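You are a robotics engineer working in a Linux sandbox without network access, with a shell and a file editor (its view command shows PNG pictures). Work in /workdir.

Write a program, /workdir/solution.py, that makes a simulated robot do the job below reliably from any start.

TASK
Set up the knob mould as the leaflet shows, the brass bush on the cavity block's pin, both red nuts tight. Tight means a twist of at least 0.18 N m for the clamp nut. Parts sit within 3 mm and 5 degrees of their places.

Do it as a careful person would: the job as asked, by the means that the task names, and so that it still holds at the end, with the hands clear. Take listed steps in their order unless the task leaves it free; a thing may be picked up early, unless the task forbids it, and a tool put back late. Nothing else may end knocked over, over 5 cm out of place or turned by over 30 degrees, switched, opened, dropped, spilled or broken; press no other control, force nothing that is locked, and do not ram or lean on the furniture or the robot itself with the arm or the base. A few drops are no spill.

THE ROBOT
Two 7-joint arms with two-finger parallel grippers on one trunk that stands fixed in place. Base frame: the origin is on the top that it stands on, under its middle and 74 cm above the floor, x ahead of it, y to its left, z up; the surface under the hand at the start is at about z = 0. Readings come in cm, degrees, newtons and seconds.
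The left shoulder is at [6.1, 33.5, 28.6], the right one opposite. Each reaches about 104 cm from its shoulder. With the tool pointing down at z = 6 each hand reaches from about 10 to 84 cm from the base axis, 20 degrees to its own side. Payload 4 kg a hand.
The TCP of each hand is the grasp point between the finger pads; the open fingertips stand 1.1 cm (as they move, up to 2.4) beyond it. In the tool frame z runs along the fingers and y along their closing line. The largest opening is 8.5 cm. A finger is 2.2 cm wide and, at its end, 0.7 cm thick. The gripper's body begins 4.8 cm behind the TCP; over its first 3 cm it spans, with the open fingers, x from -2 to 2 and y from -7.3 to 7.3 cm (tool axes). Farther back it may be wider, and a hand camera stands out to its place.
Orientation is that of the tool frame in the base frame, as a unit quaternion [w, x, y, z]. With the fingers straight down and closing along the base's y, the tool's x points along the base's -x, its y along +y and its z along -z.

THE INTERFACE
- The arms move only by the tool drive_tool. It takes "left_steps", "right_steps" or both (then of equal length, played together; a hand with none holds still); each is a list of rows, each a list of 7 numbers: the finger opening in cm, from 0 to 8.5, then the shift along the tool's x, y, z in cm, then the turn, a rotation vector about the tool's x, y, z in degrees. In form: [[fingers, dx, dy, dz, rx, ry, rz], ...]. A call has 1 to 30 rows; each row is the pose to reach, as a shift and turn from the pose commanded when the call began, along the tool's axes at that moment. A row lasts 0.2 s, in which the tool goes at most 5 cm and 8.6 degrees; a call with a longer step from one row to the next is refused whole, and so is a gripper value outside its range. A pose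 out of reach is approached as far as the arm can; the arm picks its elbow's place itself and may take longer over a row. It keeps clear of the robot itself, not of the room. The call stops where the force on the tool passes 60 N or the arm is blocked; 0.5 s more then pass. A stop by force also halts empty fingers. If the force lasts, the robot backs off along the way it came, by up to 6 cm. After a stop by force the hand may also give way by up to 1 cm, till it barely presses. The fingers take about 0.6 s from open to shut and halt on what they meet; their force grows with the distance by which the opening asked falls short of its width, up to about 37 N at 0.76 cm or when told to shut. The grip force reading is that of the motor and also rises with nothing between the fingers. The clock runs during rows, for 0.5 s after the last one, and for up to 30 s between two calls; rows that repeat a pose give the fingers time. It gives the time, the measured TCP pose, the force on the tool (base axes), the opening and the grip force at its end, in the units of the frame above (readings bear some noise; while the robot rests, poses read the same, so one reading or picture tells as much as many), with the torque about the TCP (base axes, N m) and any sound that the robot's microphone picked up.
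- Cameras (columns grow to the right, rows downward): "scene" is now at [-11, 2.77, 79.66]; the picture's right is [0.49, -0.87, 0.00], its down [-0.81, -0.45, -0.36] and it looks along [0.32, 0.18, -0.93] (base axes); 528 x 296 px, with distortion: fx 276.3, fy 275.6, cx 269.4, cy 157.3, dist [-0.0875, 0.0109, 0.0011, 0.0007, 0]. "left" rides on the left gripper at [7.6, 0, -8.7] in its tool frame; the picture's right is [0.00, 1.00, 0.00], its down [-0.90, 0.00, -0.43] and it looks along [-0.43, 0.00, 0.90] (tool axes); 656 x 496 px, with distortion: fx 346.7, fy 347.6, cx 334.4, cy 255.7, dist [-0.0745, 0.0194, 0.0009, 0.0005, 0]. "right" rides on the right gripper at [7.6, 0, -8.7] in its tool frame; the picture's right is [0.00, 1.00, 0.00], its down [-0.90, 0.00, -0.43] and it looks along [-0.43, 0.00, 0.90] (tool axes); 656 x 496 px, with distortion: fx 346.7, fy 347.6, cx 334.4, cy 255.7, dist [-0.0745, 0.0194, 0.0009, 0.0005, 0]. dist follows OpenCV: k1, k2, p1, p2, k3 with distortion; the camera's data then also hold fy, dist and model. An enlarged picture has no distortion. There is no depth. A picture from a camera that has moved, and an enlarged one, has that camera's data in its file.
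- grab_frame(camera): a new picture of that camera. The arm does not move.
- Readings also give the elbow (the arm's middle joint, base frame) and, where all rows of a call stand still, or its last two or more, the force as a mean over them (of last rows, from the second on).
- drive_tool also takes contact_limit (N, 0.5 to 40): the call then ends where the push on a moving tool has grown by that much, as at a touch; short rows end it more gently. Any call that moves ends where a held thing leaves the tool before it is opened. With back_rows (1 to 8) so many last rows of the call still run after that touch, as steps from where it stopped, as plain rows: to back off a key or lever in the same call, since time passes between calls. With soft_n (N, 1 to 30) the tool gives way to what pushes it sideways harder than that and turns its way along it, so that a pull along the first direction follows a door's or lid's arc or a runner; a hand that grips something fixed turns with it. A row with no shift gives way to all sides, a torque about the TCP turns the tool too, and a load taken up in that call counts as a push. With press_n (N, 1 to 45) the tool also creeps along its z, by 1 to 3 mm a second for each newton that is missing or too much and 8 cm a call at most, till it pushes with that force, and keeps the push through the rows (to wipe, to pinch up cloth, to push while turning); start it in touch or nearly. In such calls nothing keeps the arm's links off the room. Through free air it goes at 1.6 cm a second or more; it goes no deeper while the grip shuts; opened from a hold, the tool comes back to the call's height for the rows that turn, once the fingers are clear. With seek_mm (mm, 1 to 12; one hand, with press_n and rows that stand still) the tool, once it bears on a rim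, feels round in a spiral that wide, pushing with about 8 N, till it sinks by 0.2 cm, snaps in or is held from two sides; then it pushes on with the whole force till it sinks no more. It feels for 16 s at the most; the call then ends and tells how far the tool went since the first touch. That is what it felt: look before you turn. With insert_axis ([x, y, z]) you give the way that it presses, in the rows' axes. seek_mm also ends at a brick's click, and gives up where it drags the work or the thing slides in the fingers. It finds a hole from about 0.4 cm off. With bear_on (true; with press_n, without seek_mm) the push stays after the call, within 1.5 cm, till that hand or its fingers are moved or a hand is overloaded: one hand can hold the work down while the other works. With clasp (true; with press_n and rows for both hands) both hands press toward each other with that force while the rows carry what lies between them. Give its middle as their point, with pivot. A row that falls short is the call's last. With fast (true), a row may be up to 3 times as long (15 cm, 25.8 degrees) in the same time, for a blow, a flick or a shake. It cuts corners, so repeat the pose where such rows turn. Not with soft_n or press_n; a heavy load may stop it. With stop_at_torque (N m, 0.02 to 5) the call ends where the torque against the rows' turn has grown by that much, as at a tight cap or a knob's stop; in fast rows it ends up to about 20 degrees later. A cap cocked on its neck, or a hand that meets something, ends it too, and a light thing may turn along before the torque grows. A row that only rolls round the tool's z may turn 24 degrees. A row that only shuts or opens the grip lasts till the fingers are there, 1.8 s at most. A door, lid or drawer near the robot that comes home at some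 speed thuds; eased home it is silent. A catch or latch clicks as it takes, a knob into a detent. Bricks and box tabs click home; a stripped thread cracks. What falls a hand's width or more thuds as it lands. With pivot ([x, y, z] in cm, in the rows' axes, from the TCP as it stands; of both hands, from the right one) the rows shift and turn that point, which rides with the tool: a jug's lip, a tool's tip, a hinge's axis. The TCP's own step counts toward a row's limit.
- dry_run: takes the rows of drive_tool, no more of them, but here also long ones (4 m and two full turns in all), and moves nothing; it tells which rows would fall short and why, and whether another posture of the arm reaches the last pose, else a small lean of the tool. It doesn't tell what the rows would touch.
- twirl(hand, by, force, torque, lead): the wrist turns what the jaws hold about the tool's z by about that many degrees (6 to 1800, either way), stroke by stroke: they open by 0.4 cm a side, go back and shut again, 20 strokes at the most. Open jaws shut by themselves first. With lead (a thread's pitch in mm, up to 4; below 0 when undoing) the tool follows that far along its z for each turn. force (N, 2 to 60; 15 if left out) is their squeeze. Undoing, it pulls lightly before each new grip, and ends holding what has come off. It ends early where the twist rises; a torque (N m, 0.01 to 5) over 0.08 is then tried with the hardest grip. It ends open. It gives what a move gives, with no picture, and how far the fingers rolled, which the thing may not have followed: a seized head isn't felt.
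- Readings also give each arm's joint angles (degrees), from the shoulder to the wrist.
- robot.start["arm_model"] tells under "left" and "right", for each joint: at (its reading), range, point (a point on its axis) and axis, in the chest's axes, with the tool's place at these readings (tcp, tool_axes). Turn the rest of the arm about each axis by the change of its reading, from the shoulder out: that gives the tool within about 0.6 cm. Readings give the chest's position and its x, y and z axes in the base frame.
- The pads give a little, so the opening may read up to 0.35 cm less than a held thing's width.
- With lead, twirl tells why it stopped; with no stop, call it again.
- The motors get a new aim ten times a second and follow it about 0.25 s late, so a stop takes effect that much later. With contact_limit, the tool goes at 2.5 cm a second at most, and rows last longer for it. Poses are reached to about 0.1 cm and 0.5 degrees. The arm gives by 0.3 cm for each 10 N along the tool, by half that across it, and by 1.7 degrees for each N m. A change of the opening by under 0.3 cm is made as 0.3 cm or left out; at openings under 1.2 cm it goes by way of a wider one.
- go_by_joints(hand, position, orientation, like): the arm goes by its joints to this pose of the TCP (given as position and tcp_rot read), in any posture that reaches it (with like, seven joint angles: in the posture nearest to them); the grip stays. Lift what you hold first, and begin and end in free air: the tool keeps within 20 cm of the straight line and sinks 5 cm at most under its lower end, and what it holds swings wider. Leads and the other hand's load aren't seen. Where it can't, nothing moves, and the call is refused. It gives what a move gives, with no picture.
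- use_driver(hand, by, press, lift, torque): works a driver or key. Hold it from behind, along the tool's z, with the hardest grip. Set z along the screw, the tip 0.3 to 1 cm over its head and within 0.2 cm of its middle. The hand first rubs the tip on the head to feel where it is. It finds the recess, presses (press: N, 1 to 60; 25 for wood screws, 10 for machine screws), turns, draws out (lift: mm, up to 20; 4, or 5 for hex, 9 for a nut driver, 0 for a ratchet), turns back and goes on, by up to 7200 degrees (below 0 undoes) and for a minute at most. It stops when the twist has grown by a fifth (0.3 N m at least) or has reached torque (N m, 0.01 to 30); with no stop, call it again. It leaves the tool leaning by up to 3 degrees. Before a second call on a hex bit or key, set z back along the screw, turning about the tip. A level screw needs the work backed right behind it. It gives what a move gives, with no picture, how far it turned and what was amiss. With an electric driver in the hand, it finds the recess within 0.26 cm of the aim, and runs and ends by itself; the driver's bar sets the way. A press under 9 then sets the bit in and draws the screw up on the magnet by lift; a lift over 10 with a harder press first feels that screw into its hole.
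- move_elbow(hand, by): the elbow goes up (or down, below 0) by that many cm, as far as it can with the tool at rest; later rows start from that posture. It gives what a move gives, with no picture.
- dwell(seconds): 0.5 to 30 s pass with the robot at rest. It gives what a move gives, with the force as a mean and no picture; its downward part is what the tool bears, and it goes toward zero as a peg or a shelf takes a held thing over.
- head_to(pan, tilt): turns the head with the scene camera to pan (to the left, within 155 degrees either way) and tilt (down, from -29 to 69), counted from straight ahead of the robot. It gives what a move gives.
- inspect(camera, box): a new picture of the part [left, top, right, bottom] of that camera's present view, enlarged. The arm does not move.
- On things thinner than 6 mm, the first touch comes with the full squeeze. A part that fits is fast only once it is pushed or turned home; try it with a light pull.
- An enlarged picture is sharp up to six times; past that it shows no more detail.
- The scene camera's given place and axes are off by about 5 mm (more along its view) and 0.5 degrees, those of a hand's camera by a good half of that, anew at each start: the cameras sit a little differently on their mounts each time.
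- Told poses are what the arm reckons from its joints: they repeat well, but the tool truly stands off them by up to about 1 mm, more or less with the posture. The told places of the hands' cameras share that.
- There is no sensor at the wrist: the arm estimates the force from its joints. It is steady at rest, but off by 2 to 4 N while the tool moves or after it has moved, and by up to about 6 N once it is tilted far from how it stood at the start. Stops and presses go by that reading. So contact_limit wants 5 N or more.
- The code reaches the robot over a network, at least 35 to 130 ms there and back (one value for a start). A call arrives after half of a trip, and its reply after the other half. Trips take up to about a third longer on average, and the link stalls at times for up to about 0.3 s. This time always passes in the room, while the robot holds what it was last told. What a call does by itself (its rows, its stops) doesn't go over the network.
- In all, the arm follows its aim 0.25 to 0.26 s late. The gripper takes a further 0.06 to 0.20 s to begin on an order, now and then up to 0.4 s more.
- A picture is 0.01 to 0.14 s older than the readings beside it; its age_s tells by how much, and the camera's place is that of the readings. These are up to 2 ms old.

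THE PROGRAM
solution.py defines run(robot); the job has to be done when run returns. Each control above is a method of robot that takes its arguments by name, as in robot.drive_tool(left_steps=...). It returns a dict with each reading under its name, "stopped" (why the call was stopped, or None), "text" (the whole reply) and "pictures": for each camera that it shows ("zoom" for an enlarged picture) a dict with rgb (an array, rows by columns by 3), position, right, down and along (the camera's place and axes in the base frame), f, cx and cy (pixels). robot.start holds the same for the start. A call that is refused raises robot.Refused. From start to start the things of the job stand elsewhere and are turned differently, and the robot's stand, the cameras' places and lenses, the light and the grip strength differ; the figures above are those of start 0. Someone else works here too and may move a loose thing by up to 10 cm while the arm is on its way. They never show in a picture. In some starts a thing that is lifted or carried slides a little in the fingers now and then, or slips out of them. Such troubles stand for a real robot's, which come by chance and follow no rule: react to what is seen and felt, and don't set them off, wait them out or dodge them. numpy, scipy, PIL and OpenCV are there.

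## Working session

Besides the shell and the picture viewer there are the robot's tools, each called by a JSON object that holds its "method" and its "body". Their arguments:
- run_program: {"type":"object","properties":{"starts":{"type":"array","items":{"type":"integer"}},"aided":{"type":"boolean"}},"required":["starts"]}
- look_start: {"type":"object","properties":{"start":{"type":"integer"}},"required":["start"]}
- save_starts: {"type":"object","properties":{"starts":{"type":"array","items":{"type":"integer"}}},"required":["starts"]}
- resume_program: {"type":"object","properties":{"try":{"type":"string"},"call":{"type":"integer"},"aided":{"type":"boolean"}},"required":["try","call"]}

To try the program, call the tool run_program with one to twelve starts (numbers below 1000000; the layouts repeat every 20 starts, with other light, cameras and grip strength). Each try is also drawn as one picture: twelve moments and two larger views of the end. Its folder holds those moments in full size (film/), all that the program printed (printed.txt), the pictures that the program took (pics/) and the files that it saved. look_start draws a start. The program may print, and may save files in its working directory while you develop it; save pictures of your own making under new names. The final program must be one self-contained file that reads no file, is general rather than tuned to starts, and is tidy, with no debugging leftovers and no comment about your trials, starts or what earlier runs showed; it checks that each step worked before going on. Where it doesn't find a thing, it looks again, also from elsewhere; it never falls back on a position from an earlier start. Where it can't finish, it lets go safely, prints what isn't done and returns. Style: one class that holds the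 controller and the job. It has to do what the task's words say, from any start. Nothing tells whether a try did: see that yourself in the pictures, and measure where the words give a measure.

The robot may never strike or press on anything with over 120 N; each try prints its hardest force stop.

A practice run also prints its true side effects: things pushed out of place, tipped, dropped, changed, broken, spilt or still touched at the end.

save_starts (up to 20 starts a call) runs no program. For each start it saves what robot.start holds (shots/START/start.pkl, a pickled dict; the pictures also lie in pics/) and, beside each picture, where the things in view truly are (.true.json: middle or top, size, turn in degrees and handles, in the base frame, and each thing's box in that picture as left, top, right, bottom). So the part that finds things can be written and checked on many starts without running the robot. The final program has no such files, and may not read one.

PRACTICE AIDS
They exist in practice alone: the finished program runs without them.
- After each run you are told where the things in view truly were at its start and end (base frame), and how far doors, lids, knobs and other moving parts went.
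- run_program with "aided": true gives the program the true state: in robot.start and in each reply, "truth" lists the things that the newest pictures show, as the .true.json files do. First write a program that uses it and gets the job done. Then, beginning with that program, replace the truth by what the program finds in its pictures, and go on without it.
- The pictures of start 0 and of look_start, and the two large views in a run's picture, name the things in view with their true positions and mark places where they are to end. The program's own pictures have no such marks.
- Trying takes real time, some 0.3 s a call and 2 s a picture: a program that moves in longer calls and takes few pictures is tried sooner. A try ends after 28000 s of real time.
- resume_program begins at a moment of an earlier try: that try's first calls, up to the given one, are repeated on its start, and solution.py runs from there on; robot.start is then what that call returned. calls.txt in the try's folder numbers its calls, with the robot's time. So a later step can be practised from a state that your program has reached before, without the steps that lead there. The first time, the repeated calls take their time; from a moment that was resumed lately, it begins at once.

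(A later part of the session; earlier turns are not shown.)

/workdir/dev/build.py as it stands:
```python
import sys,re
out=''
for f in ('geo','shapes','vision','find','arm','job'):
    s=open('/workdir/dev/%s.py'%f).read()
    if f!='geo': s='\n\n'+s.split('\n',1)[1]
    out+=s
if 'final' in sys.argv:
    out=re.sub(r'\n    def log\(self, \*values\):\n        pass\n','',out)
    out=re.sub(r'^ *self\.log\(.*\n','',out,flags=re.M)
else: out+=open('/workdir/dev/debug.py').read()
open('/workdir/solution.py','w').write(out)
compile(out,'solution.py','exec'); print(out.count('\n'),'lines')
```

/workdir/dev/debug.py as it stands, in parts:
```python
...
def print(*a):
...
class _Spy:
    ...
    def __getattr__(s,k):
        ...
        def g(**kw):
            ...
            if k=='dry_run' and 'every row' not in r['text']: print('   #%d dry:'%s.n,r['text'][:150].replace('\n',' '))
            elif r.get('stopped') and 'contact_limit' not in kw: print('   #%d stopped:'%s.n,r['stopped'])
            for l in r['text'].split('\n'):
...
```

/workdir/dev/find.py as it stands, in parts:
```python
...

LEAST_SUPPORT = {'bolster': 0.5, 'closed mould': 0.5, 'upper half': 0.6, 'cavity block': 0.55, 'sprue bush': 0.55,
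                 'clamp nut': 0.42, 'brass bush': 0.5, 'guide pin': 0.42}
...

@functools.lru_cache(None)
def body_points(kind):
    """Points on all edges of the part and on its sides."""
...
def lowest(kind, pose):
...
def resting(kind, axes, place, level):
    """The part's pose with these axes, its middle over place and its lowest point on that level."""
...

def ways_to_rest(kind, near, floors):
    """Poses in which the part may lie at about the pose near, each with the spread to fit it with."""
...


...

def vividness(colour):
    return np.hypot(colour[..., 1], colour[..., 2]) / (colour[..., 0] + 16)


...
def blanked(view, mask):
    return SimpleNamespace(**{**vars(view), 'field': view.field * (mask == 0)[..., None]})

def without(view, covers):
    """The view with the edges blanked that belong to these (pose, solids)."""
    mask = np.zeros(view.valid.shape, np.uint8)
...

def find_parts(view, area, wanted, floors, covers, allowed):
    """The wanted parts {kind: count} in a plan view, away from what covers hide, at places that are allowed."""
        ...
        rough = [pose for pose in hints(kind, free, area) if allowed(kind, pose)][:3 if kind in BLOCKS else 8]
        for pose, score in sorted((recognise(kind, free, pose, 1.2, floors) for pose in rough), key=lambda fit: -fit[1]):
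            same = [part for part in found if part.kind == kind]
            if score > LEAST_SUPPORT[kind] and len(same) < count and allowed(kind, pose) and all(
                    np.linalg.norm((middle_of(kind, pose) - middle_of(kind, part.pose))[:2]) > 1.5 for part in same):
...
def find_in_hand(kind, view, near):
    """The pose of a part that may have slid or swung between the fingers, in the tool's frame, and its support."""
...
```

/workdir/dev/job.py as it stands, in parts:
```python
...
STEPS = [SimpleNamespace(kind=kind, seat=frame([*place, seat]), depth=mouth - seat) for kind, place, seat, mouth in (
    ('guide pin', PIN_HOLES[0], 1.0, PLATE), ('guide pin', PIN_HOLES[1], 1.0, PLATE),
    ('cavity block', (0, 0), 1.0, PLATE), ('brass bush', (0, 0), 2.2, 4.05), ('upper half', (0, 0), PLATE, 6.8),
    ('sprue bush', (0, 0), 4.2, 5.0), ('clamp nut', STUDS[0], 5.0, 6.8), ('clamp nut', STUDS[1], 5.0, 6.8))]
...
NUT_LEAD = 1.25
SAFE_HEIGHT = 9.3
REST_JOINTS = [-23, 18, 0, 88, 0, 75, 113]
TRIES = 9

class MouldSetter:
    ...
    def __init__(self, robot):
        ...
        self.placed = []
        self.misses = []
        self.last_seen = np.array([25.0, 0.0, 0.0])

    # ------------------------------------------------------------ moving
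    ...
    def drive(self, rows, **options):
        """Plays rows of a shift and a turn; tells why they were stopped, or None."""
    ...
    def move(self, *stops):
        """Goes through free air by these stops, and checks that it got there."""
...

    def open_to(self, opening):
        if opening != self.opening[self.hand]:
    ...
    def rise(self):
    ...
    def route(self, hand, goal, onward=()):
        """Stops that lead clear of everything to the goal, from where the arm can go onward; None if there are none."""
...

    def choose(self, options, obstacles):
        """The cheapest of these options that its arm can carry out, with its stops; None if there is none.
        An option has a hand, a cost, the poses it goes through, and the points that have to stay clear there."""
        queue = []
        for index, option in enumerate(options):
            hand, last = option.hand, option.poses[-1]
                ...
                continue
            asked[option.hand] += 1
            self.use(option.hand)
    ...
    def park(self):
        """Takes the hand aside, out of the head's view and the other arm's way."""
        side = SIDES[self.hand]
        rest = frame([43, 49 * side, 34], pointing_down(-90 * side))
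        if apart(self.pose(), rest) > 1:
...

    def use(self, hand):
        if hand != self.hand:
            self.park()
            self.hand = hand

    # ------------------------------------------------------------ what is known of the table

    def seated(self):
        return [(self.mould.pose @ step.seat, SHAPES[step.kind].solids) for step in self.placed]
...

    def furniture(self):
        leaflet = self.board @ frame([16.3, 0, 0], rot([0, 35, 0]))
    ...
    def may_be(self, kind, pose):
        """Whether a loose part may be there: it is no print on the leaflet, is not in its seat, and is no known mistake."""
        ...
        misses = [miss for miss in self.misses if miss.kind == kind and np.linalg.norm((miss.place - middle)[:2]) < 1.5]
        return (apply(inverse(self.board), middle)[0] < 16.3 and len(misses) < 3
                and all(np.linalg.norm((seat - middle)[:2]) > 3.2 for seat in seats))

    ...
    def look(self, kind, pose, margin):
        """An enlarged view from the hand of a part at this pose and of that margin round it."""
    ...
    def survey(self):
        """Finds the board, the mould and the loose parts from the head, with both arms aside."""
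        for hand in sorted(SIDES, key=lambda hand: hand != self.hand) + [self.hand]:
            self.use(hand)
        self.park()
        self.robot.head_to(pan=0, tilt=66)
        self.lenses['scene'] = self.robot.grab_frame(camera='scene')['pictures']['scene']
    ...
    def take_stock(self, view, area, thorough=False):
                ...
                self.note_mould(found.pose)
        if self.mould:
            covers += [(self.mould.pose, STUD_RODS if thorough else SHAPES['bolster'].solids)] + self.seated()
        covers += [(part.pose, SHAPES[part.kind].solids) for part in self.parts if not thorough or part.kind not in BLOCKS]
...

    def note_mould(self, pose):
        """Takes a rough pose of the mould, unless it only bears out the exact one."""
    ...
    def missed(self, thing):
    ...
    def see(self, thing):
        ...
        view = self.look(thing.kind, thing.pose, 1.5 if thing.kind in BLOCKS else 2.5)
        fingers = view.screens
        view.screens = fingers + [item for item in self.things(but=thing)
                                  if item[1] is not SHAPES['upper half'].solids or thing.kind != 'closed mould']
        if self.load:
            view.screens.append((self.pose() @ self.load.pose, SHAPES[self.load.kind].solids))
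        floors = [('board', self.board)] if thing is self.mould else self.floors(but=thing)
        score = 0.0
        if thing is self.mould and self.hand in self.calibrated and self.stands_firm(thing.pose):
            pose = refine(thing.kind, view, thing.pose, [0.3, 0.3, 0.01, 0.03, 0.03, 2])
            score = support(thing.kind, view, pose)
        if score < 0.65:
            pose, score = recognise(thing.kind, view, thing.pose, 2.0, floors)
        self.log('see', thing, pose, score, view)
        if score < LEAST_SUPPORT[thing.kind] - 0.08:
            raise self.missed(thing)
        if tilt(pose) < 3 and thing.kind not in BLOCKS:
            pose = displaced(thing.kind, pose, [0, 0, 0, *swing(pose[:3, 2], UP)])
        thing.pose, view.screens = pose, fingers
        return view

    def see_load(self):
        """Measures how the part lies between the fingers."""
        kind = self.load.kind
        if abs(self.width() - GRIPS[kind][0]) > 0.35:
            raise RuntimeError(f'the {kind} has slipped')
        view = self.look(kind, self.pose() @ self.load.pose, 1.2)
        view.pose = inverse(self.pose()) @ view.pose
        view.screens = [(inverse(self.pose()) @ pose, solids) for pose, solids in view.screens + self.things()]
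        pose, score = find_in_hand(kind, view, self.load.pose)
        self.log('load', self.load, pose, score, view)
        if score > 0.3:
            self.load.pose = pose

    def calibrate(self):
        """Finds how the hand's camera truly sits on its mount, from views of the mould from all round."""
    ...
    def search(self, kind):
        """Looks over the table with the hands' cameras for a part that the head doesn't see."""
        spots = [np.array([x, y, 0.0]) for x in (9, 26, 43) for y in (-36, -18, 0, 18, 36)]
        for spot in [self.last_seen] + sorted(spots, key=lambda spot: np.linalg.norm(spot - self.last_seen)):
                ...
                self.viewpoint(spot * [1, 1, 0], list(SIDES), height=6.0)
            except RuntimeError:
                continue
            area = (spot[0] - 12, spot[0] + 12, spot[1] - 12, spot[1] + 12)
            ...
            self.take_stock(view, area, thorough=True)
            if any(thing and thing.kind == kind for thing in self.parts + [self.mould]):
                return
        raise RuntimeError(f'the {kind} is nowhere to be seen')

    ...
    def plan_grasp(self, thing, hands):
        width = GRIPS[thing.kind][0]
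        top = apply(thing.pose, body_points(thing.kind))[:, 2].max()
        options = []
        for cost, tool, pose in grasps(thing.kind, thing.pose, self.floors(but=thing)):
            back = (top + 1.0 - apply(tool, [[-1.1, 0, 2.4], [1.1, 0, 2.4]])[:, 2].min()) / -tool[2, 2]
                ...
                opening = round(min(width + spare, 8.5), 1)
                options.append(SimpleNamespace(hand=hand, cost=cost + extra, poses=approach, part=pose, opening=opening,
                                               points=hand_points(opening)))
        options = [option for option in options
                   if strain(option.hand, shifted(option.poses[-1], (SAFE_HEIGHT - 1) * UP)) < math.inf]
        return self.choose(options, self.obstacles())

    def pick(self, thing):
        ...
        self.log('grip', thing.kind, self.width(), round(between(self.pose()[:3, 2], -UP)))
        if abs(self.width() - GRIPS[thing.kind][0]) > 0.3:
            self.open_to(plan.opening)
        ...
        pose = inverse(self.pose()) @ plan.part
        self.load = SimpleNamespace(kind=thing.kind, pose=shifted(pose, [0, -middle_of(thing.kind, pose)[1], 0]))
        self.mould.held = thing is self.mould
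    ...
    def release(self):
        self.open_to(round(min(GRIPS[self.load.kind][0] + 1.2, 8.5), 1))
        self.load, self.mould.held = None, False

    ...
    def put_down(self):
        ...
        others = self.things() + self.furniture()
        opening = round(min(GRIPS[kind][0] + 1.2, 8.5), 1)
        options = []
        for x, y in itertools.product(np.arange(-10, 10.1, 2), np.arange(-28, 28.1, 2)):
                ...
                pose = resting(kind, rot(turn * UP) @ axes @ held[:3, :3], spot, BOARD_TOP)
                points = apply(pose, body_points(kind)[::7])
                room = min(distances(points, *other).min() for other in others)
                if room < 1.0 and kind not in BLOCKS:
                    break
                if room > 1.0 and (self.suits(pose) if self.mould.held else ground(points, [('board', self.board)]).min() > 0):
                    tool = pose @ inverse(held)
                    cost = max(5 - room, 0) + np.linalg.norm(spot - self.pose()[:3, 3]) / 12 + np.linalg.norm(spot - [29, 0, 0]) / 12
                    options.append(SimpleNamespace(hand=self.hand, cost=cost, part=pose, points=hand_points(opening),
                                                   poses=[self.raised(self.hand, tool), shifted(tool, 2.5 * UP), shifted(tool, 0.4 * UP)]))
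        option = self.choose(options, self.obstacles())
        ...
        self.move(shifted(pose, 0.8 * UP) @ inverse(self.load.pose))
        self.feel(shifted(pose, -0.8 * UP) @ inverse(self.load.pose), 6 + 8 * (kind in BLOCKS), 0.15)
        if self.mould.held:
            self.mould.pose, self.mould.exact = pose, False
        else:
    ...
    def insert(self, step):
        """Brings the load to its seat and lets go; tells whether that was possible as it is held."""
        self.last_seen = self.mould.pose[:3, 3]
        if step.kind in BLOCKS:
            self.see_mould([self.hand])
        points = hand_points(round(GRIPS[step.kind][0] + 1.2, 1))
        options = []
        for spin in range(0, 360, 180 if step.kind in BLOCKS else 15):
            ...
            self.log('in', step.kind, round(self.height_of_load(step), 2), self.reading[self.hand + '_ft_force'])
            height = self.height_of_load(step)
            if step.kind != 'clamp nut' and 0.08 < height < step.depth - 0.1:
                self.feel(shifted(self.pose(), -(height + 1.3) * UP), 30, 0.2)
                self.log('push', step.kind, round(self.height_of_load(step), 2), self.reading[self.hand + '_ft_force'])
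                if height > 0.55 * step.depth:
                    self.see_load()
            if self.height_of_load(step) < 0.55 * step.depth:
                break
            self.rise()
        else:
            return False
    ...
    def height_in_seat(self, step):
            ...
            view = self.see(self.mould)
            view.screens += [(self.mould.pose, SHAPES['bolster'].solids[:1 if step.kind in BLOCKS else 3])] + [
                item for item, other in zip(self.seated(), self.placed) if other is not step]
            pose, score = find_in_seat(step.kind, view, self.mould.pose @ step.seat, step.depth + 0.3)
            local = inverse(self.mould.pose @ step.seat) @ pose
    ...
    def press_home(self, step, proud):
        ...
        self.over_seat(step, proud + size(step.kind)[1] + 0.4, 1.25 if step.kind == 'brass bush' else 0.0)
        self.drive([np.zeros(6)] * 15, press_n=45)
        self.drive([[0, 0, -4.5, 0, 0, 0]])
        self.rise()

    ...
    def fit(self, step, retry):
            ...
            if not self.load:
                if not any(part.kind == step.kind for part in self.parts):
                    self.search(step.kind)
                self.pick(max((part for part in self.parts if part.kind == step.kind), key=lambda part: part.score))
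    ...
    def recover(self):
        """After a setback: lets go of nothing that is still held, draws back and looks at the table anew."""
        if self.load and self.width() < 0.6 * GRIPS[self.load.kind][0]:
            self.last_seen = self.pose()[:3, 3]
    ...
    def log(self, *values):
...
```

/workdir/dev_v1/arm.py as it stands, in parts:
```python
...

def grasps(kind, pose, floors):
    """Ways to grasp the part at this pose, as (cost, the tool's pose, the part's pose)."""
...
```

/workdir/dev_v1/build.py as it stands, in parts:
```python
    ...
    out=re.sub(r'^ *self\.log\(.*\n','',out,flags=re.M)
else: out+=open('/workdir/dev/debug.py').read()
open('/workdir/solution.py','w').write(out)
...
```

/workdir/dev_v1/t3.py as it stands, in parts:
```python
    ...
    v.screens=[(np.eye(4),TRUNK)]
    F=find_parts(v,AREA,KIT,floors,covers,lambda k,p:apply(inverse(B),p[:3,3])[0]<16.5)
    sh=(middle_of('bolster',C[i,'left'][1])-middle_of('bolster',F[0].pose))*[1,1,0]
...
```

{"method": "resume_program", "body": {"try": "016_start8", "call": 123, "aided": true}}

```text
start 8: the program ran to its end; ended at 159 s after 21 calls; force stops 1, the hardest at 60 N; side effects: none; picture: runs/017_start8/film.png
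truly, at the start (base frame, cm): mould bolster middle [28.7, -0.3, 4.6], turned -91.0 degrees; cavity block middle [22.9, -11.9, 2.7], turned -96.0 degrees; upper mould half middle [42.8, 13.9, 2.6], turned 12.0 degrees; sprue bush middle [24.1, -30.2, 2.2], turned 9.0 degrees; clamp nut middle [38.5, 25.9, 1.9], turned -46.0 degrees; clamp nut middle [32.2, 13.5, 1.9], turned -8.0 degrees; leaflet middle [62.3, -2.2, 13.3], turned -91.0 degrees; mould kit board middle [35.2, -0.4, 1.2], turned -91.0 degrees; microfibre cloth middle [35.8, -46.3, 2.0], its own corners [[34.6, -44.8, 0.1], [30.3, -53.2, 0.1], [43.0, -47.7, 0.1], [42.3, -36.0, 0.1]], 22% lying open
truly, at the end (base frame, cm): mould bolster middle [28.7, -0.4, 4.6], turned -91.0 degrees; cavity block middle [28.8, -0.4, 3.7], turned -100.0 degrees; upper mould half middle [42.8, 13.9, 2.6], turned 12.0 degrees; sprue bush middle [24.1, -30.2, 2.2], turned 9.0 degrees; clamp nut middle [38.5, 25.9, 1.9], turned -46.0 degrees; clamp nut middle [32.2, 13.5, 1.9], turned -8.0 degrees; mould kit board middle [35.2, -0.4, 1.2], turned -91.0 degrees; leaflet middle [62.3, -2.2, 13.3], turned -91.0 degrees; microfibre cloth middle [35.8, -46.3, 2.0], its own corners [[34.6, -44.8, 0.1], [30.3, -53.2, 0.1], [43.0, -47.7, 0.1], [42.3, -36.0, 0.1]], 22% lying open
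[28.78, -0.37, 7.39]
feel 129.2 [28.8, -0.32, 5.76] [2.0, 0.3, -1.8] 3.97 stopped in row 9 (left hand): the force on the tool changed by as much as was asked; the commanded pose now lies on the row's line, as far along as th
still 130.3 [28.8, -0.33, 5.74] [1.9, 0.6, -1.3] 3.97 
open 131.3 [28.81, -0.34, 5.74] [1.6, 0.6, -0.2] 5.18 
open 132.1 [28.8, -0.33, 5.73] [1.7, 0.4, -0.3] 5.18 
up 133.1 [28.78, -0.32, 6.38] [0.9, 1.1, -1.5] 5.18 
shut 134.8 [28.77, -0.3, 6.29] [1.0, 0.3, -1.6] 3.97 
up 135.7 [28.77, -0.28, 7.18] [0.4, 0.6, -3.0] 3.97 
feel 137.7 [28.8, -0.3, 6.3] [0.3, 0.7, -1.3] 3.97 stopped in row 7 (left hand): the force on the tool changed by as much as was asked; the commanded pose now lies on the row's line, as far along as th
back 138.6 [28.81, -0.29, 6.49] [0.2, 1.3, -1.9] 3.97 
open 139.8 [28.82, -0.3, 6.5] [0.1, 1.7, -0.5] 5.18 
shut 141.3 [28.83, -0.3, 6.49] [0.1, 1.3, 0.3] 3.97 
up 142.3 [28.77, -0.28, 7.25] [0.5, 0.2, -4.2] 3.97 
push 145.9 [28.86, -0.47, 5.78] [0.8, 0.7, -2.0] 3.97 stopped in row 14 (left hand): the force on the tool passed its limit at 60 N (the readings are from after the stop); the commanded pose is now the me
still 147.1 [28.85, -0.48, 5.78] [1.0, 0.8, -2.4] 3.97 
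open 148.1 [28.86, -0.48, 5.79] [1.0, 1.1, -0.4] 5.18 
up 149.1 [28.81, -0.49, 9.73] [1.7, 0.9, -0.6] 5.18 
shut 150.0 [28.77, -0.46, 10.72] [0.6, 0.7, -0.5] 0.0 
press 155.6 [28.82, -0.55, 7.7] [-1.8, 5.1, 24.7] 0.0 
still 156.8 [28.82, -0.56, 7.7] [-1.7, 5.1, 24.6] 0.0 
back 158.0 [28.82, -0.56, 7.71] [-0.2, 2.8, 13.4] 0.0 
back 159.2 [28.79, -0.48, 11.08] [1.3, 1.3, -0.8] 0.0
```

```bash
cd /workdir; cat > dev/ed.py <<'EOF'
def sub(f,a,b,n=1):
    s=open('/workdir/dev/'+f).read(); assert s.count(a)>=1,(f,a); assert n==0 or s.count(a)==n,(f,a,s.count(a)); open('/workdir/dev/'+f,'w').write(s.replace(a,b))
def span(f,a,b,new):
    """replace from start of a up to (not including) b"""
    s=open('/workdir/dev/'+f).read(); assert s.count(a)==1,(f,a,s.count(a)); i=s.index(a); j=len(s) if b is None else s.index(b,i+1)
    open('/workdir/dev/'+f,'w').write(s[:i]+new+s[j:])
EOF
python3 - <<'EOF'
import sys; sys.path.insert(0,'dev')
from ed import *
span('find.py',"LEAST_SUPPORT = ","@functools.lru_cache(None)\ndef body_points",'''USUAL_SUPPORT = {'bolster': 0.85, 'closed mould': 0.82, 'upper half': 0.88, 'cavity block': 0.8, 'sprue bush': 0.93,
                 'clamp nut': 0.64, 'brass bush': 0.88, 'guide pin': 0.78}
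RESTING_TILTS = {'guide pin': (0, 90), 'brass bush': (0, 90), 'clamp nut': (0, 90, 180),
                 'sprue bush': (0, 57, 90, 180), 'cavity block': (0, 90, 152)}
RING = np.array([rot(angle * UP)[:, 0] for angle in range(0, 360, 15)])


def top_of(kind, pose):
    """The height of a slab's top."""
    slab = SHAPES[kind].solids[0]
    return apply(pose, slab.middle + slab.half * UP)[2]


def ground(points, floors):
    """The height of the surface under each point: the table's, or the top of one of these (kind, pose)."""
    points = np.asarray(points, float)
    result = np.zeros(points.shape[:-1])
    for kind, pose in floors:
        inside = (np.abs(apply(inverse(pose), points)[..., :2]) < SHAPES[kind].solids[0].half[:2]).all(-1)
        result = np.maximum(result, inside * top_of(kind, pose))
    return result


''')
span('find.py',"def ways_to_rest","def vividness",'''def attitudes(kind, tilts):
    """The axes of a round part at these tilts, toward all sides."""
    return [rot(angle * UP) @ rot([0, slant, 0]) for slant in tilts
            for angle in np.linspace(0, 360, max(1, round(24 * math.sin(math.radians(slant)))), endpoint=False)
            if kind not in REVERSIBLE or (slant, angle) < (90, 180)]


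def ways_to_rest(kind, near, eye, floors, askew):
    """Poses in which a part seen from eye at about the pose near may lie, each with the spread to fit it with.

    These are its usual ways to lie on a surface or across its edge; or, if askew, all attitudes."""
    ray, upright = middle_of(kind, near) - eye, rot(heading(near[:3, 0]) * UP)
    disc = (max(size(kind)[0], size(kind)[1] / 2) + 0.7) * np.vstack([RING, RING / 2])
    sink = 0.3 if kind in BLOCKS else 0.002
    ways = []
    for level in {0.0} | {top_of(*floor) for floor in floors}:
        place = eye + ray * (level + size(kind)[1] / 2 - eye[2]) / ray[2]
        heights = ground(place + disc, floors)
        if level not in heights:
            continue
        if askew:
            choices = [(axes, [1, 1, 0.8, 9, 9, 9]) for axes in attitudes(kind, range(0, 181, 15))]
        else:
            flat = [upright] if kind in BLOCKS else attitudes(kind, RESTING_TILTS[kind])
            choices = [(axes, [1, 1, sink, 1, 1, 8]) for axes in flat]
            hinge = np.cross((heights > level) @ disc, UP)
            if np.linalg.norm(hinge) > 1:
                angles = (5, 10, 15) if kind in BLOCKS else (74, 82) if kind == 'guide pin' else (18, 30, 42)
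                choices += [(rot(angle * hinge / np.linalg.norm(hinge)) @ upright, [1, 1, sink, 6, 6, 8]) for angle in angles]
        ways += [(resting(kind, axes, place, level), spread) for axes, spread in choices]
    return ways


def borne(kind, pose, floors):
    """Whether a part could rest at this pose: it neither floats nor is sunk in the surface under it."""
    middle, points = middle_of(kind, pose), apply(pose, body_points(kind))
    under = ground(middle + 0.6 * (points - middle), floors)
    return kind in BLOCKS or 8 < tilt(pose) < 86 or abs(points[:, 2].min() - under.max()) < 0.5


def fits(kind, view, near, radius, floors, askew):
    """The part fitted to the view in its likeliest ways to rest within radius of the pose near."""
    eye = view.pose[:3, 3]
    coarse = reduced(view, (8 if kind in BLOCKS else 14) / scale_at(view, near[:3, 3]))
    matches = [(found, spread) for pose, spread in ways_to_rest(kind, near, eye, floors, askew)
               for _, found in slide(kind, coarse, pose, radius) if askew or borne(kind, found, floors)]
    matches.sort(key=lambda match: -evidence(kind, coarse, match[0]))
    tried = matches[:8] if askew else matches[:4] + [match for match in matches[4:] if tilt(match[0]) < 50]
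    for start, spread in tried:
        pose = refine(kind, coarse, start, spread, (0.45, 0.3, 0.2) if kind in BLOCKS else (0.3, 0.2) if askew else (0.2,))
        pose = refine(kind, view, pose, spread, (0.15, 0.1, 0.06, 0.04))
        gap, ray = lowest(kind, start) - lowest(kind, pose), middle_of(kind, pose) - eye
        if kind not in BLOCKS and (not askew or abs(gap) < 0.4):
            pose = shifted(pose, ray * gap / ray[2])
        if askew or borne(kind, pose, floors):
            yield pose


def recognise(kind, view, near, radius, floors, thorough):
    """The part's likeliest pose within radius of the pose near, and its support as a share of the usual one."""
    best, most, share = near, -math.inf, 0.0
    for askew in (False, True):
        if not askew or (thorough and kind not in BLOCKS and share < 0.88):
            for pose in fits(kind, view, near, radius, floors, askew):
                weight = evidence(kind, view, pose) * (0.85 if askew else 1.1 if tilt(pose) < 3 else 1)
                if weight > most:
                    best, most, share = pose, weight, support(kind, view, pose) / USUAL_SUPPORT[kind]
    return best, share


''')
sub('find.py',"""    return SimpleNamespace(**{**vars(view), 'field': view.field * (mask == 0)[..., None]})""",
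"""    keep = (mask == 0)[..., None]
    return SimpleNamespace(**{**vars(view), 'field': view.field * keep, 'colour': view.colour * keep})""")
sub('find.py','''"""The view with the edges blanked that belong to these (pose, solids)."""''','''"""The view with these (pose, solids) blanked out."""''')
sub('find.py','''            around = np.array([rot(angle * UP)[:, 0] for angle in range(0, 360, 15)]) if solid.round else \\
                np.array([[1, 1, 0], [1, -1, 0], [-1, 1, 0], [-1, -1, 0]])
''','''            around = RING if solid.round else np.sign(RING[3::6]) * [1, 1, 0]
''')
sub('find.py',"def find_parts(view, area, wanted, floors, covers, allowed):","def find_parts(view, area, wanted, floors, covers, allowed, thorough=False):")
sub('find.py','''        for pose, score in sorted((recognise(kind, free, pose, 1.2, floors) for pose in rough), key=lambda fit: -fit[1]):
''','''        seen = [recognise(kind, free, pose, 1.2, floors, thorough) for pose in rough]
        for pose, score in sorted(seen, key=lambda fit: -fit[1]):
''')
sub('find.py',"score > LEAST_SUPPORT[kind] and","score > 0.62 and")
span('arm.py',"def grasps(",None,'''def holds(kind, pose):
    """Ways to set the fingers at the part, as (cost, their width, the pose of their tips in its frame, its pose)."""
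    width, height = GRIPS[kind]
    body = SHAPES[kind].solids[0]
    if kind in BLOCKS:
        for spin, lean, along, higher in itertools.product((0, 180), (0, -20, 20), (0, -1.2, 1.2), (0, 0.6)):
            tips = frame([along, 0, height + higher], pointing_down(spin) @ rot([0, lean, 0]))
            yield abs(lean) / 8 + abs(along) + 2 * higher, width, tips, pose
        return
    for axis in (pose[:3, 2], -pose[:3, 2])[:2 if kind in REVERSIBLE else 1]:
        part = frame(middle_of(kind, pose) - axis * size(kind)[1] / 2,
                     rot(swing(UP, axis)) @ rot((5 < between(UP, axis) < 175) * heading(axis) * UP))
        for spin, side in itertools.product(range(0, 360, 15), (-1, 1)):
            for lean in (0, 20, 35, 45)[side < 0:]:
                low = max(height, 0.12 + 1.1 * math.sin(math.radians(lean)))
                yield lean / 8, width, frame(low * UP, pointing_down(spin) @ rot([0, side * lean, 0])), part
            for lean, aside in itertools.product((70, 90, 110, 135, 160, 180), (0, -0.6, 0.6)):
                tips = frame(body.middle, pointing_down(spin) @ rot([0, side * lean, 0])) @ frame([aside, 0, 0.7])
                yield 14 + 12 * (lean > 135) + abs(aside), width, tips, part
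            endwise = frame(size(kind)[1] / 2 * UP, rot(spin * UP) @ rot([90 * side, 0, 0]))
            yield 24, size(kind)[1], endwise @ frame(min(size(kind)[0] - 0.15, 0.8) * UP), part


def grasps(kind, pose, floors):
    """Ways to grasp the part at this pose, as (cost, the fingers' width, the tool's pose, the part's pose).

    The dear ones only serve to turn the part over or to take it out of a corner."""
    body = SHAPES[kind].solids[0]
    flank = body.middle + np.outer(np.linspace(-1, 1, 40), body.half * UP)
    for cost, width, tips, part in holds(kind, pose):
        tips = part @ tips
        if tips[2, 2] < -0.6:
            corners = apply(tips, [[x, y, 0] for x in (-1.1, 1.1) for y in (-width / 2 - 0.4, width / 2 + 0.4)])
            lift = max(0.0, (ground(corners, floors) + 0.12 - corners[:, 2]).max())
            tips = shifted(tips, lift * UP)
            x, _, z = apply(inverse(tips) @ part, flank).T
            held = 2 * body.half[2] * np.mean((np.abs(x) < 1.05 + 2 * (kind in BLOCKS)) & (z < 0))
            if held > 0.4:
                cost += between(tips[:3, 2], -UP) / 30 + 4 * abs(tips[2, 1]) + 3 * lift
                yield cost, width, tips @ frame(-fingertip(width) * UP), part
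''')
# ---- job
sub('job.py',"TRIES = 9","TRIES = 14")
sub('job.py',"        self.misses = []\n","        self.misses = []\n        self.search_rolls = itertools.cycle((None, 100, -100))\n")
sub('job.py','''    def open_to(self, opening):''','''    def press(self, force, **options):
        """Pushes down the mould's axis with that force, and eases off again."""
        axis = -self.pose()[:3, :3].T @ self.mould.pose[:3, 2]
        self.drive([np.zeros(6)] * 20, press_n=force, insert_axis=axis.tolist(), **options)
        self.ease_off()

    def ease_off(self):
        """Takes up the give of an arm that bears on something."""
        back = 0.12 + GIVE * max(self.reading[self.hand + '_ft_force'][2], 0)
        self.drive([(*(back * self.pose()[2, :3]), 0, 0, 0)] * 2)

    def open_to(self, opening):''')
sub('job.py',"SAFE_HEIGHT = 9.3\n","SAFE_HEIGHT = 9.3\nGIVE = 0.045\n")
span('job.py',"        rest = frame([43, 49","    def use(self",'''        rest = frame([43, 49 * side, 16 if self.load else 34], pointing_down(-90 * side))
        if apart(self.pose(), rest) > 1:
            self.rise()
            here = self.pose()
            aloft = frame([np.clip(here[0, 3], 29, 36), here[1, 3], max(here[2, 3], rest[2, 3] - 4)], here[:3, :3])
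            self.move(*(self.board is not None and self.route(self.hand, rest) or [aloft, rest]))
        if not self.load and np.abs(np.subtract(self.reading[self.hand + '_joint angles'], REST_JOINTS)).max() > 50:
            self.reading.update(self.robot.go_by_joints(hand=self.hand, position=self.reading[self.hand + '_position'],
                                                        orientation=self.reading[self.hand + '_tcp_rot'], like=REST_JOINTS))

''')
span('job.py',"    def seated(self):","    def furniture",'''    def bodies(self, but=None):
        """The loose parts, the bolster and the parts on it as (kind, pose)."""
        bodies = [(part.kind, part.pose) for part in self.parts if part is not but]
        if self.mould and not self.mould.held:
            bodies += [('bolster', self.mould.pose)] * (self.mould is not but)
            bodies += [(step.kind, self.mould.pose @ step.seat) for step in self.placed
                       if step is not but and (self.mould is not but or step.kind not in BLOCKS)]
        return bodies

    def things(self, but=None):
        return [(pose, SHAPES[kind].solids) for kind, pose in self.bodies(but)]

    def floors(self, but=None):
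        return [('board', self.board)] + [(kind, pose) for kind, pose in self.bodies(but) if kind in BLOCKS]

''')
sub('job.py',"len(misses) < 3","len(misses) < 2")
sub('job.py',"all(np.linalg.norm((seat - middle)[:2]) > 3.2 for seat in seats))","all(np.linalg.norm(seat - middle) > 1.2 for seat in seats))")
span('job.py',"        for hand in sorted(SIDES, key=lambda hand: hand != self.hand)","        self.robot.head_to",'''        self.park()
        if not self.load:
            self.use('left' if self.hand == 'right' else 'right')
            self.park()
''')
span('job.py',"        if self.mould:\n            covers +=","    def note_mould",'''        covers += [(pose, STUD_RODS if thorough and kind == 'bolster' else SHAPES[kind].solids)
                   for kind, pose in self.bodies() if not (thorough and kind == 'upper half')]
        wanted = collections.Counter(step.kind for step in STEPS[len(self.placed):])
        wanted.subtract(part.kind for part in self.parts + [self.load] if part)
        wanted = {kind: wanted[kind] for kind in USUAL_SUPPORT if wanted[kind] > 0}
        self.parts += find_parts(view, area, wanted, self.floors(), covers, self.may_be, thorough)

''')
span('job.py',"        fingers = view.screens\n","    def calibrate",'''        fingers = view.screens
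        view.screens = fingers + self.things(but=thing)
        if self.load:
            view.screens.append((self.pose() @ self.load.pose, SHAPES[self.load.kind].solids))
        score = 0.0
        if thing is self.mould and self.hand in self.calibrated and self.stands_firm(thing.pose):
            pose = refine(thing.kind, view, thing.pose, [0.3, 0.3, 0.01, 0.03, 0.03, 2])
            score = support(thing.kind, view, pose) / USUAL_SUPPORT[thing.kind]
        if score < 0.8:
            floors = [('board', self.board)] if thing is self.mould else self.floors(but=thing)
            pose, score = recognise(thing.kind, view, thing.pose, 2.0, floors, thorough=True)
        self.log('see', thing, pose, score, view)
        if score < 0.55 or not self.may_be(thing.kind, pose):
            raise self.missed(thing)
        if tilt(pose) < 3 and thing.kind not in BLOCKS:
            pose = displaced(thing.kind, pose, [0, 0, 0, *swing(pose[:3, 2], UP)])
        thing.pose, view.screens = pose, fingers
        return view

    def see_load(self):
        """Measures how the part lies between the fingers."""
        kind = self.load.kind
        if self.width() < 0.6 * self.load.width:
            raise RuntimeError(f'the {kind} has slipped')
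        view = self.look(kind, self.pose() @ self.load.pose, 1.2)
        view.pose = inverse(self.pose()) @ view.pose
        view.screens = [(inverse(self.pose()) @ pose, solids) for pose, solids in view.screens + self.things()]
        pose, score = find_in_hand(kind, view, self.load.pose)
        self.log('load', self.load, pose, score, view)
        if score > 0.3:
            self.load.pose = pose

''')
span('job.py',"        spots = [np.array([x, y, 0.0])","            except RuntimeError:\n                continue",'''        spots = [np.array([x, y, 0.0]) for x in (9, 26, 43) for y in range(-54, 55, 18)]
        roll = next(self.search_rolls)
        for spot in [self.last_seen] + sorted(spots, key=lambda spot: np.linalg.norm(spot - self.last_seen)):
            try:
                self.viewpoint(spot * [1, 1, 0], list(SIDES), roll=roll, height=6.0)
''')
sub('job.py','''            if any(thing and thing.kind == kind for thing in self.parts + [self.mould]):
                return
''','''            self.log('search', spot.round(), [(p.kind, middle_of(p.kind, p.pose).round(1), round(tilt(p.pose)), round(p.score, 2)) for p in self.parts if p.kind == kind])
            if any(thing and thing.kind == kind for thing in self.parts + [self.mould]):
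                return
''')
sub('job.py','''        width = GRIPS[thing.kind][0]
        top =''','''        top =''')
sub('job.py',"for cost, tool, pose in grasps(","for cost, width, tool, pose in grasps(")
sub('job.py','''part=pose, opening=opening,
                                               points=hand_points(opening)))
        options = [option for option in options
                   if strain(option.hand, shifted(option.poses[-1], (SAFE_HEIGHT - 1) * UP)) < math.inf]
''','''part=pose, width=width,
                                               opening=opening, points=hand_points(opening),
                                               later=[shifted(tool, (SAFE_HEIGHT - 1) * UP)]))
''')
span('job.py',"        queue = []\n","            asked[option.hand] += 1",'''        queue = [(option.cost + 0.8 * (option.hand != self.hand), index, 0) for index, option in enumerate(options)]
        heapq.heapify(queue)
        asked = collections.Counter()
        while queue:
            cost, index, stage = heapq.heappop(queue)
            option = options[index]
            if cost == math.inf or asked[option.hand] >= 20:
                continue
            if stage < 2:
                cost += crowding(option.poses, option.points, obstacles) if stage else self.effort(option)
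                heapq.heappush(queue, (cost, index, stage + 1))
                continue
''')
sub('job.py','''    def choose(self, options, obstacles):''','''    def effort(self, option):
        """A cost for the arm's strain and turn in an option, and for its likeness to what has failed before."""
        last = option.poses[-1]
        cost = max(strain(option.hand, pose) for pose in option.poses + getattr(option, 'later', []))
        cost += between(self.pose(option.hand)[:3, 0], last[:3, 0]) / 200
        return cost + 2 * sum(apart(last, miss.tool) < 12 and between(last[:3, 0], miss.tool[:3, 0]) < 50 for miss in self.misses)

    def choose(self, options, obstacles):''')
sub('job.py',"        if abs(self.width() - GRIPS[thing.kind][0]) > 0.3:","        if abs(self.width() - plan.width) > 0.3:")
sub('job.py',"self.load = SimpleNamespace(kind=thing.kind, pose=shifted(pose, [0, -middle_of(thing.kind, pose)[1], 0]))",
"self.load = SimpleNamespace(kind=thing.kind, pose=shifted(pose, [0, -middle_of(thing.kind, pose)[1], 0]),\n                                    width=plan.width, opening=round(min(plan.width + 1.2, 8.5), 1))")
sub('job.py',"        self.open_to(round(min(GRIPS[self.load.kind][0] + 1.2, 8.5), 1))\n","        self.open_to(self.load.opening)\n")
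sub('job.py',"        opening = round(min(GRIPS[kind][0] + 1.2, 8.5), 1)\n","        points = hand_points(self.load.opening)\n")
sub('job.py','''                points = apply(pose, body_points(kind)[::7])
                room = min(distances(points, *other).min() for other in others)''','''                body = apply(pose, body_points(kind)[::7])
                room = min(distances(body, *other).min() for other in others)''')
sub('job.py',"else ground(points, [('board'","else ground(body, [('board'")
sub('job.py',"part=pose, points=hand_points(opening),\n                                                   poses=[self.raised","part=pose, points=points,\n                                                   poses=[self.raised")
sub('job.py',"6 + 8 * (kind in BLOCKS), 0.15)\n","6 + 8 * (kind in BLOCKS), 0.15)\n        self.ease_off()\n")
sub('job.py',"        points = hand_points(round(GRIPS[step.kind][0] + 1.2, 1))\n","        points = hand_points(self.load.opening)\n")
sub('job.py','''        self.last_seen = self.mould.pose[:3, 3]
        if step.kind in BLOCKS:''','''        if between(self.load.pose[:3, 2], -UP) > 56:
            return False
        self.last_seen = self.mould.pose[:3, 3]
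        if step.kind in BLOCKS:''')
span('job.py',"            height = self.height_of_load(step)\n","            if self.height_of_load(step) < 0.55",'''            height = self.height_of_load(step)
            if attempt and height > step.depth - 0.1:
                self.press(10, seek_mm=4)
                self.log('seek', step.kind, round(self.height_of_load(step), 2), self.reading['stopped'])
            elif step.kind != 'clamp nut' and 0.3 < height < step.depth - 0.1:
                self.press(28)
                self.log('push', step.kind, round(self.height_of_load(step), 2), self.reading[self.hand + '_ft_force'])
            else:
                self.ease_off()
''')
sub('job.py',"            if self.height_of_load(step) < 0.55 * step.depth:","            if self.height_of_load(step) < 0.55 * step.depth + 0.15:")
sub('job.py','''            view.screens += [(self.mould.pose, SHAPES['bolster'].solids[:1 if step.kind in BLOCKS else 3])] + [
                item for item, other in zip(self.seated(), self.placed) if other is not step]
''','''            view.screens += self.things(but=step)
''')
sub('job.py','''        self.drive([np.zeros(6)] * 15, press_n=45)
        self.drive([[0, 0, -4.5, 0, 0, 0]])
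''','''        self.press(45)
''')
sub('job.py','''                if not any(part.kind == step.kind for part in self.parts):
''','''                self.parts = [part for part in self.parts if self.may_be(part.kind, part.pose)]
                if not any(part.kind == step.kind for part in self.parts):
''')
sub('job.py',"0.6 * GRIPS[self.load.kind][0]","0.6 * self.load.width")
sub('debug.py',"elif r.get('stopped') and 'contact_limit' not in kw:","elif r.get('stopped') and ('contact_limit' not in kw or 'as much as was asked' not in r['stopped']):")
sub('t3.py',"covers,lambda","covers,lambda")
EOF
python3 dev/build.py; (cd dev; timeout 560 python3 t3.py 0 1 4 5 8 13 14 16 19 2>&1 | cut -c1-200)
```

```text
1554 lines
0 [0.1 0.4] B[-0.  -0.1]  bo 1.02/0.0 up 1.04/0.1 ca 1.01/0.1!t25/21 sp 1.00/0.2 cl 1.48/0.1 cl 1.45/0.1 br 0.86/0.0 gu 1.02/0.1 gu 0.97/0.1 9s
1 [0.4 0.5] B[ 0.1 -0.1]  bo 0.95/0.1 up 0.94/0.4 ca 1.03/0.2 sp 1.00/0.1 cl 1.48/0.3 cl 1.47/0.3 br 1.07/0.1 gu 1.09/0.3 gu 1.04/0.1 gu 0.65/2.7 8s
4 [-0.5  0.1] B[-0.   0.1]  bo 1.04/0.1 up 1.04/0.2 ca 1.03/0.1 sp 0.99/0.2 cl 1.50/0.1 cl 1.48/0.2 br 1.01/0.1 gu 1.05/0.1 gu 0.80/0.0 9s
5 [-0.3  0. ] B[0. 0.]  bo 1.01/0.0 up 0.95/0.2 ca 1.05/0.1 sp 0.95/0.2 cl 1.49/0.1 cl 1.31/0.1 br 1.07/0.1 gu 0.96/0.0 gu 0.72/0.0 9s
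8 [0.2 0.2] B[ 0.  -0.1]  bo 0.95/0.1 up 0.86/0.3 ca 1.01/0.1 sp 1.02/0.1 cl 1.45/0.1 cl 1.43/0.1 br 0.96/0.1 gu 1.04/0.1 gu 0.99/0.1 9s
13 [0.2 0.1] B[-0. -0.]  bo 0.98/0.1 up 0.99/0.7 ca 1.07/0.1 sp 0.97/0.2 cl 1.48/0.1 cl 1.48/0.0 br 1.01/0.0 gu 1.12/0.2 gu 1.07/0.0 8s
14 [0.  0.3] B[ 0.  -0.2]  bo 0.87/0.0 up 0.96/0.2 ca 0.96/0.2 sp 0.97/0.3 cl 1.48/0.3 cl 1.47/0.3 br 1.08/0.2 gu 1.01/0.1 gu 0.95/0.1 8s
16 [ 0.2 -0.2] B[0.1 0.1]  bo 0.91/0.0 up 1.04/0.1 ca 1.07/0.2 sp 0.99/0.2 cl 1.49/0.2 cl 1.48/0.2 br 1.09/0.2 gu 1.08/0.1 gu 0.83/0.0 gu 0.65/52.1!t89/0 8s
19 [-0.2 -0.3] B[0.  0.1]  bo 1.02/0.0 up 1.05/0.1 ca 1.05/0.1 sp 1.00/0.0 cl 1.50/0.0 cl 1.50/0.1 br 1.09/0.0 gu 1.02/0.0 gu 0.79/0.0 8s
```

```bash
cd /workdir; python3 - <<'EOF'
import sys; sys.path.insert(0,'dev')
from ed import *
sub('job.py',"if score < 0.55 or not self.may_be(thing.kind, pose):","if score < 0.55:")
sub('job.py',"        raise RuntimeError(f'the {kind} is nowhere to be seen')","        self.misses.clear()\n        raise RuntimeError(f'the {kind} is nowhere to be seen')")
EOF
python3 dev/build.py
cat > dev/sumr.py <<'EOF'
import sys,glob,re
# compact view of the unusual lines of a batch
for d in sorted(glob.glob('/workdir/runs/%s*'%sys.argv[1])):
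    print('==',d.split('/')[-1]); n=0
    for l in open(d+'/log.txt'):
        l=l.rstrip(); keep=False
        if re.search(r'Setback|Not done|While|stopped: (?!the twist)| seek | search |heard|sound',l) and ' twirl ' not in l: keep=True
        m=re.search(r' load .* (\d\.\d\d) d \[(.*?)\] ([\d.]+)deg',l)
        if m and (float(m[1])<.35 or max(abs(float(x)) for x in m[2].split())>.22 or float(m[3])>6): keep=True
        m=re.search(r' see .*? (-?\d\.\d\d) at .* tilt ([\d.]+)',l)
        if m and (float(m[1])<.8 or float(m[2])>3): keep=True
        m=re.search(r' in (.*?) (-?[\d.]+) \[',l)
        if m and float(m[2])>{'clamp nut':.95,'sprue bush':.65}.get(m[1],.3): keep=True
        m=re.search(r' seat (.*?) (-?\d\.\d\d) local \[(.*?)\]',l)
        if m and (float(m[2])<.6 or (float(m[3].split()[2])>.14 and m[1]!='clamp nut')): keep=True
        m=re.search(r' cal (\w+) .*\] ([\d.]+)',l)
        if m and (m[1]=='False' or float(m[2])>.025): keep=True
        m=re.search(r' grip .* (\d+)$',l)
        if m and int(m[1])>3: keep=True
        if keep:
            n+=1
            if n<=int(sys.argv[2] if len(sys.argv)>2 else 25): print(re.sub(r' +',' ',l)[:150])
EOF
```

```text
1555 lines
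```

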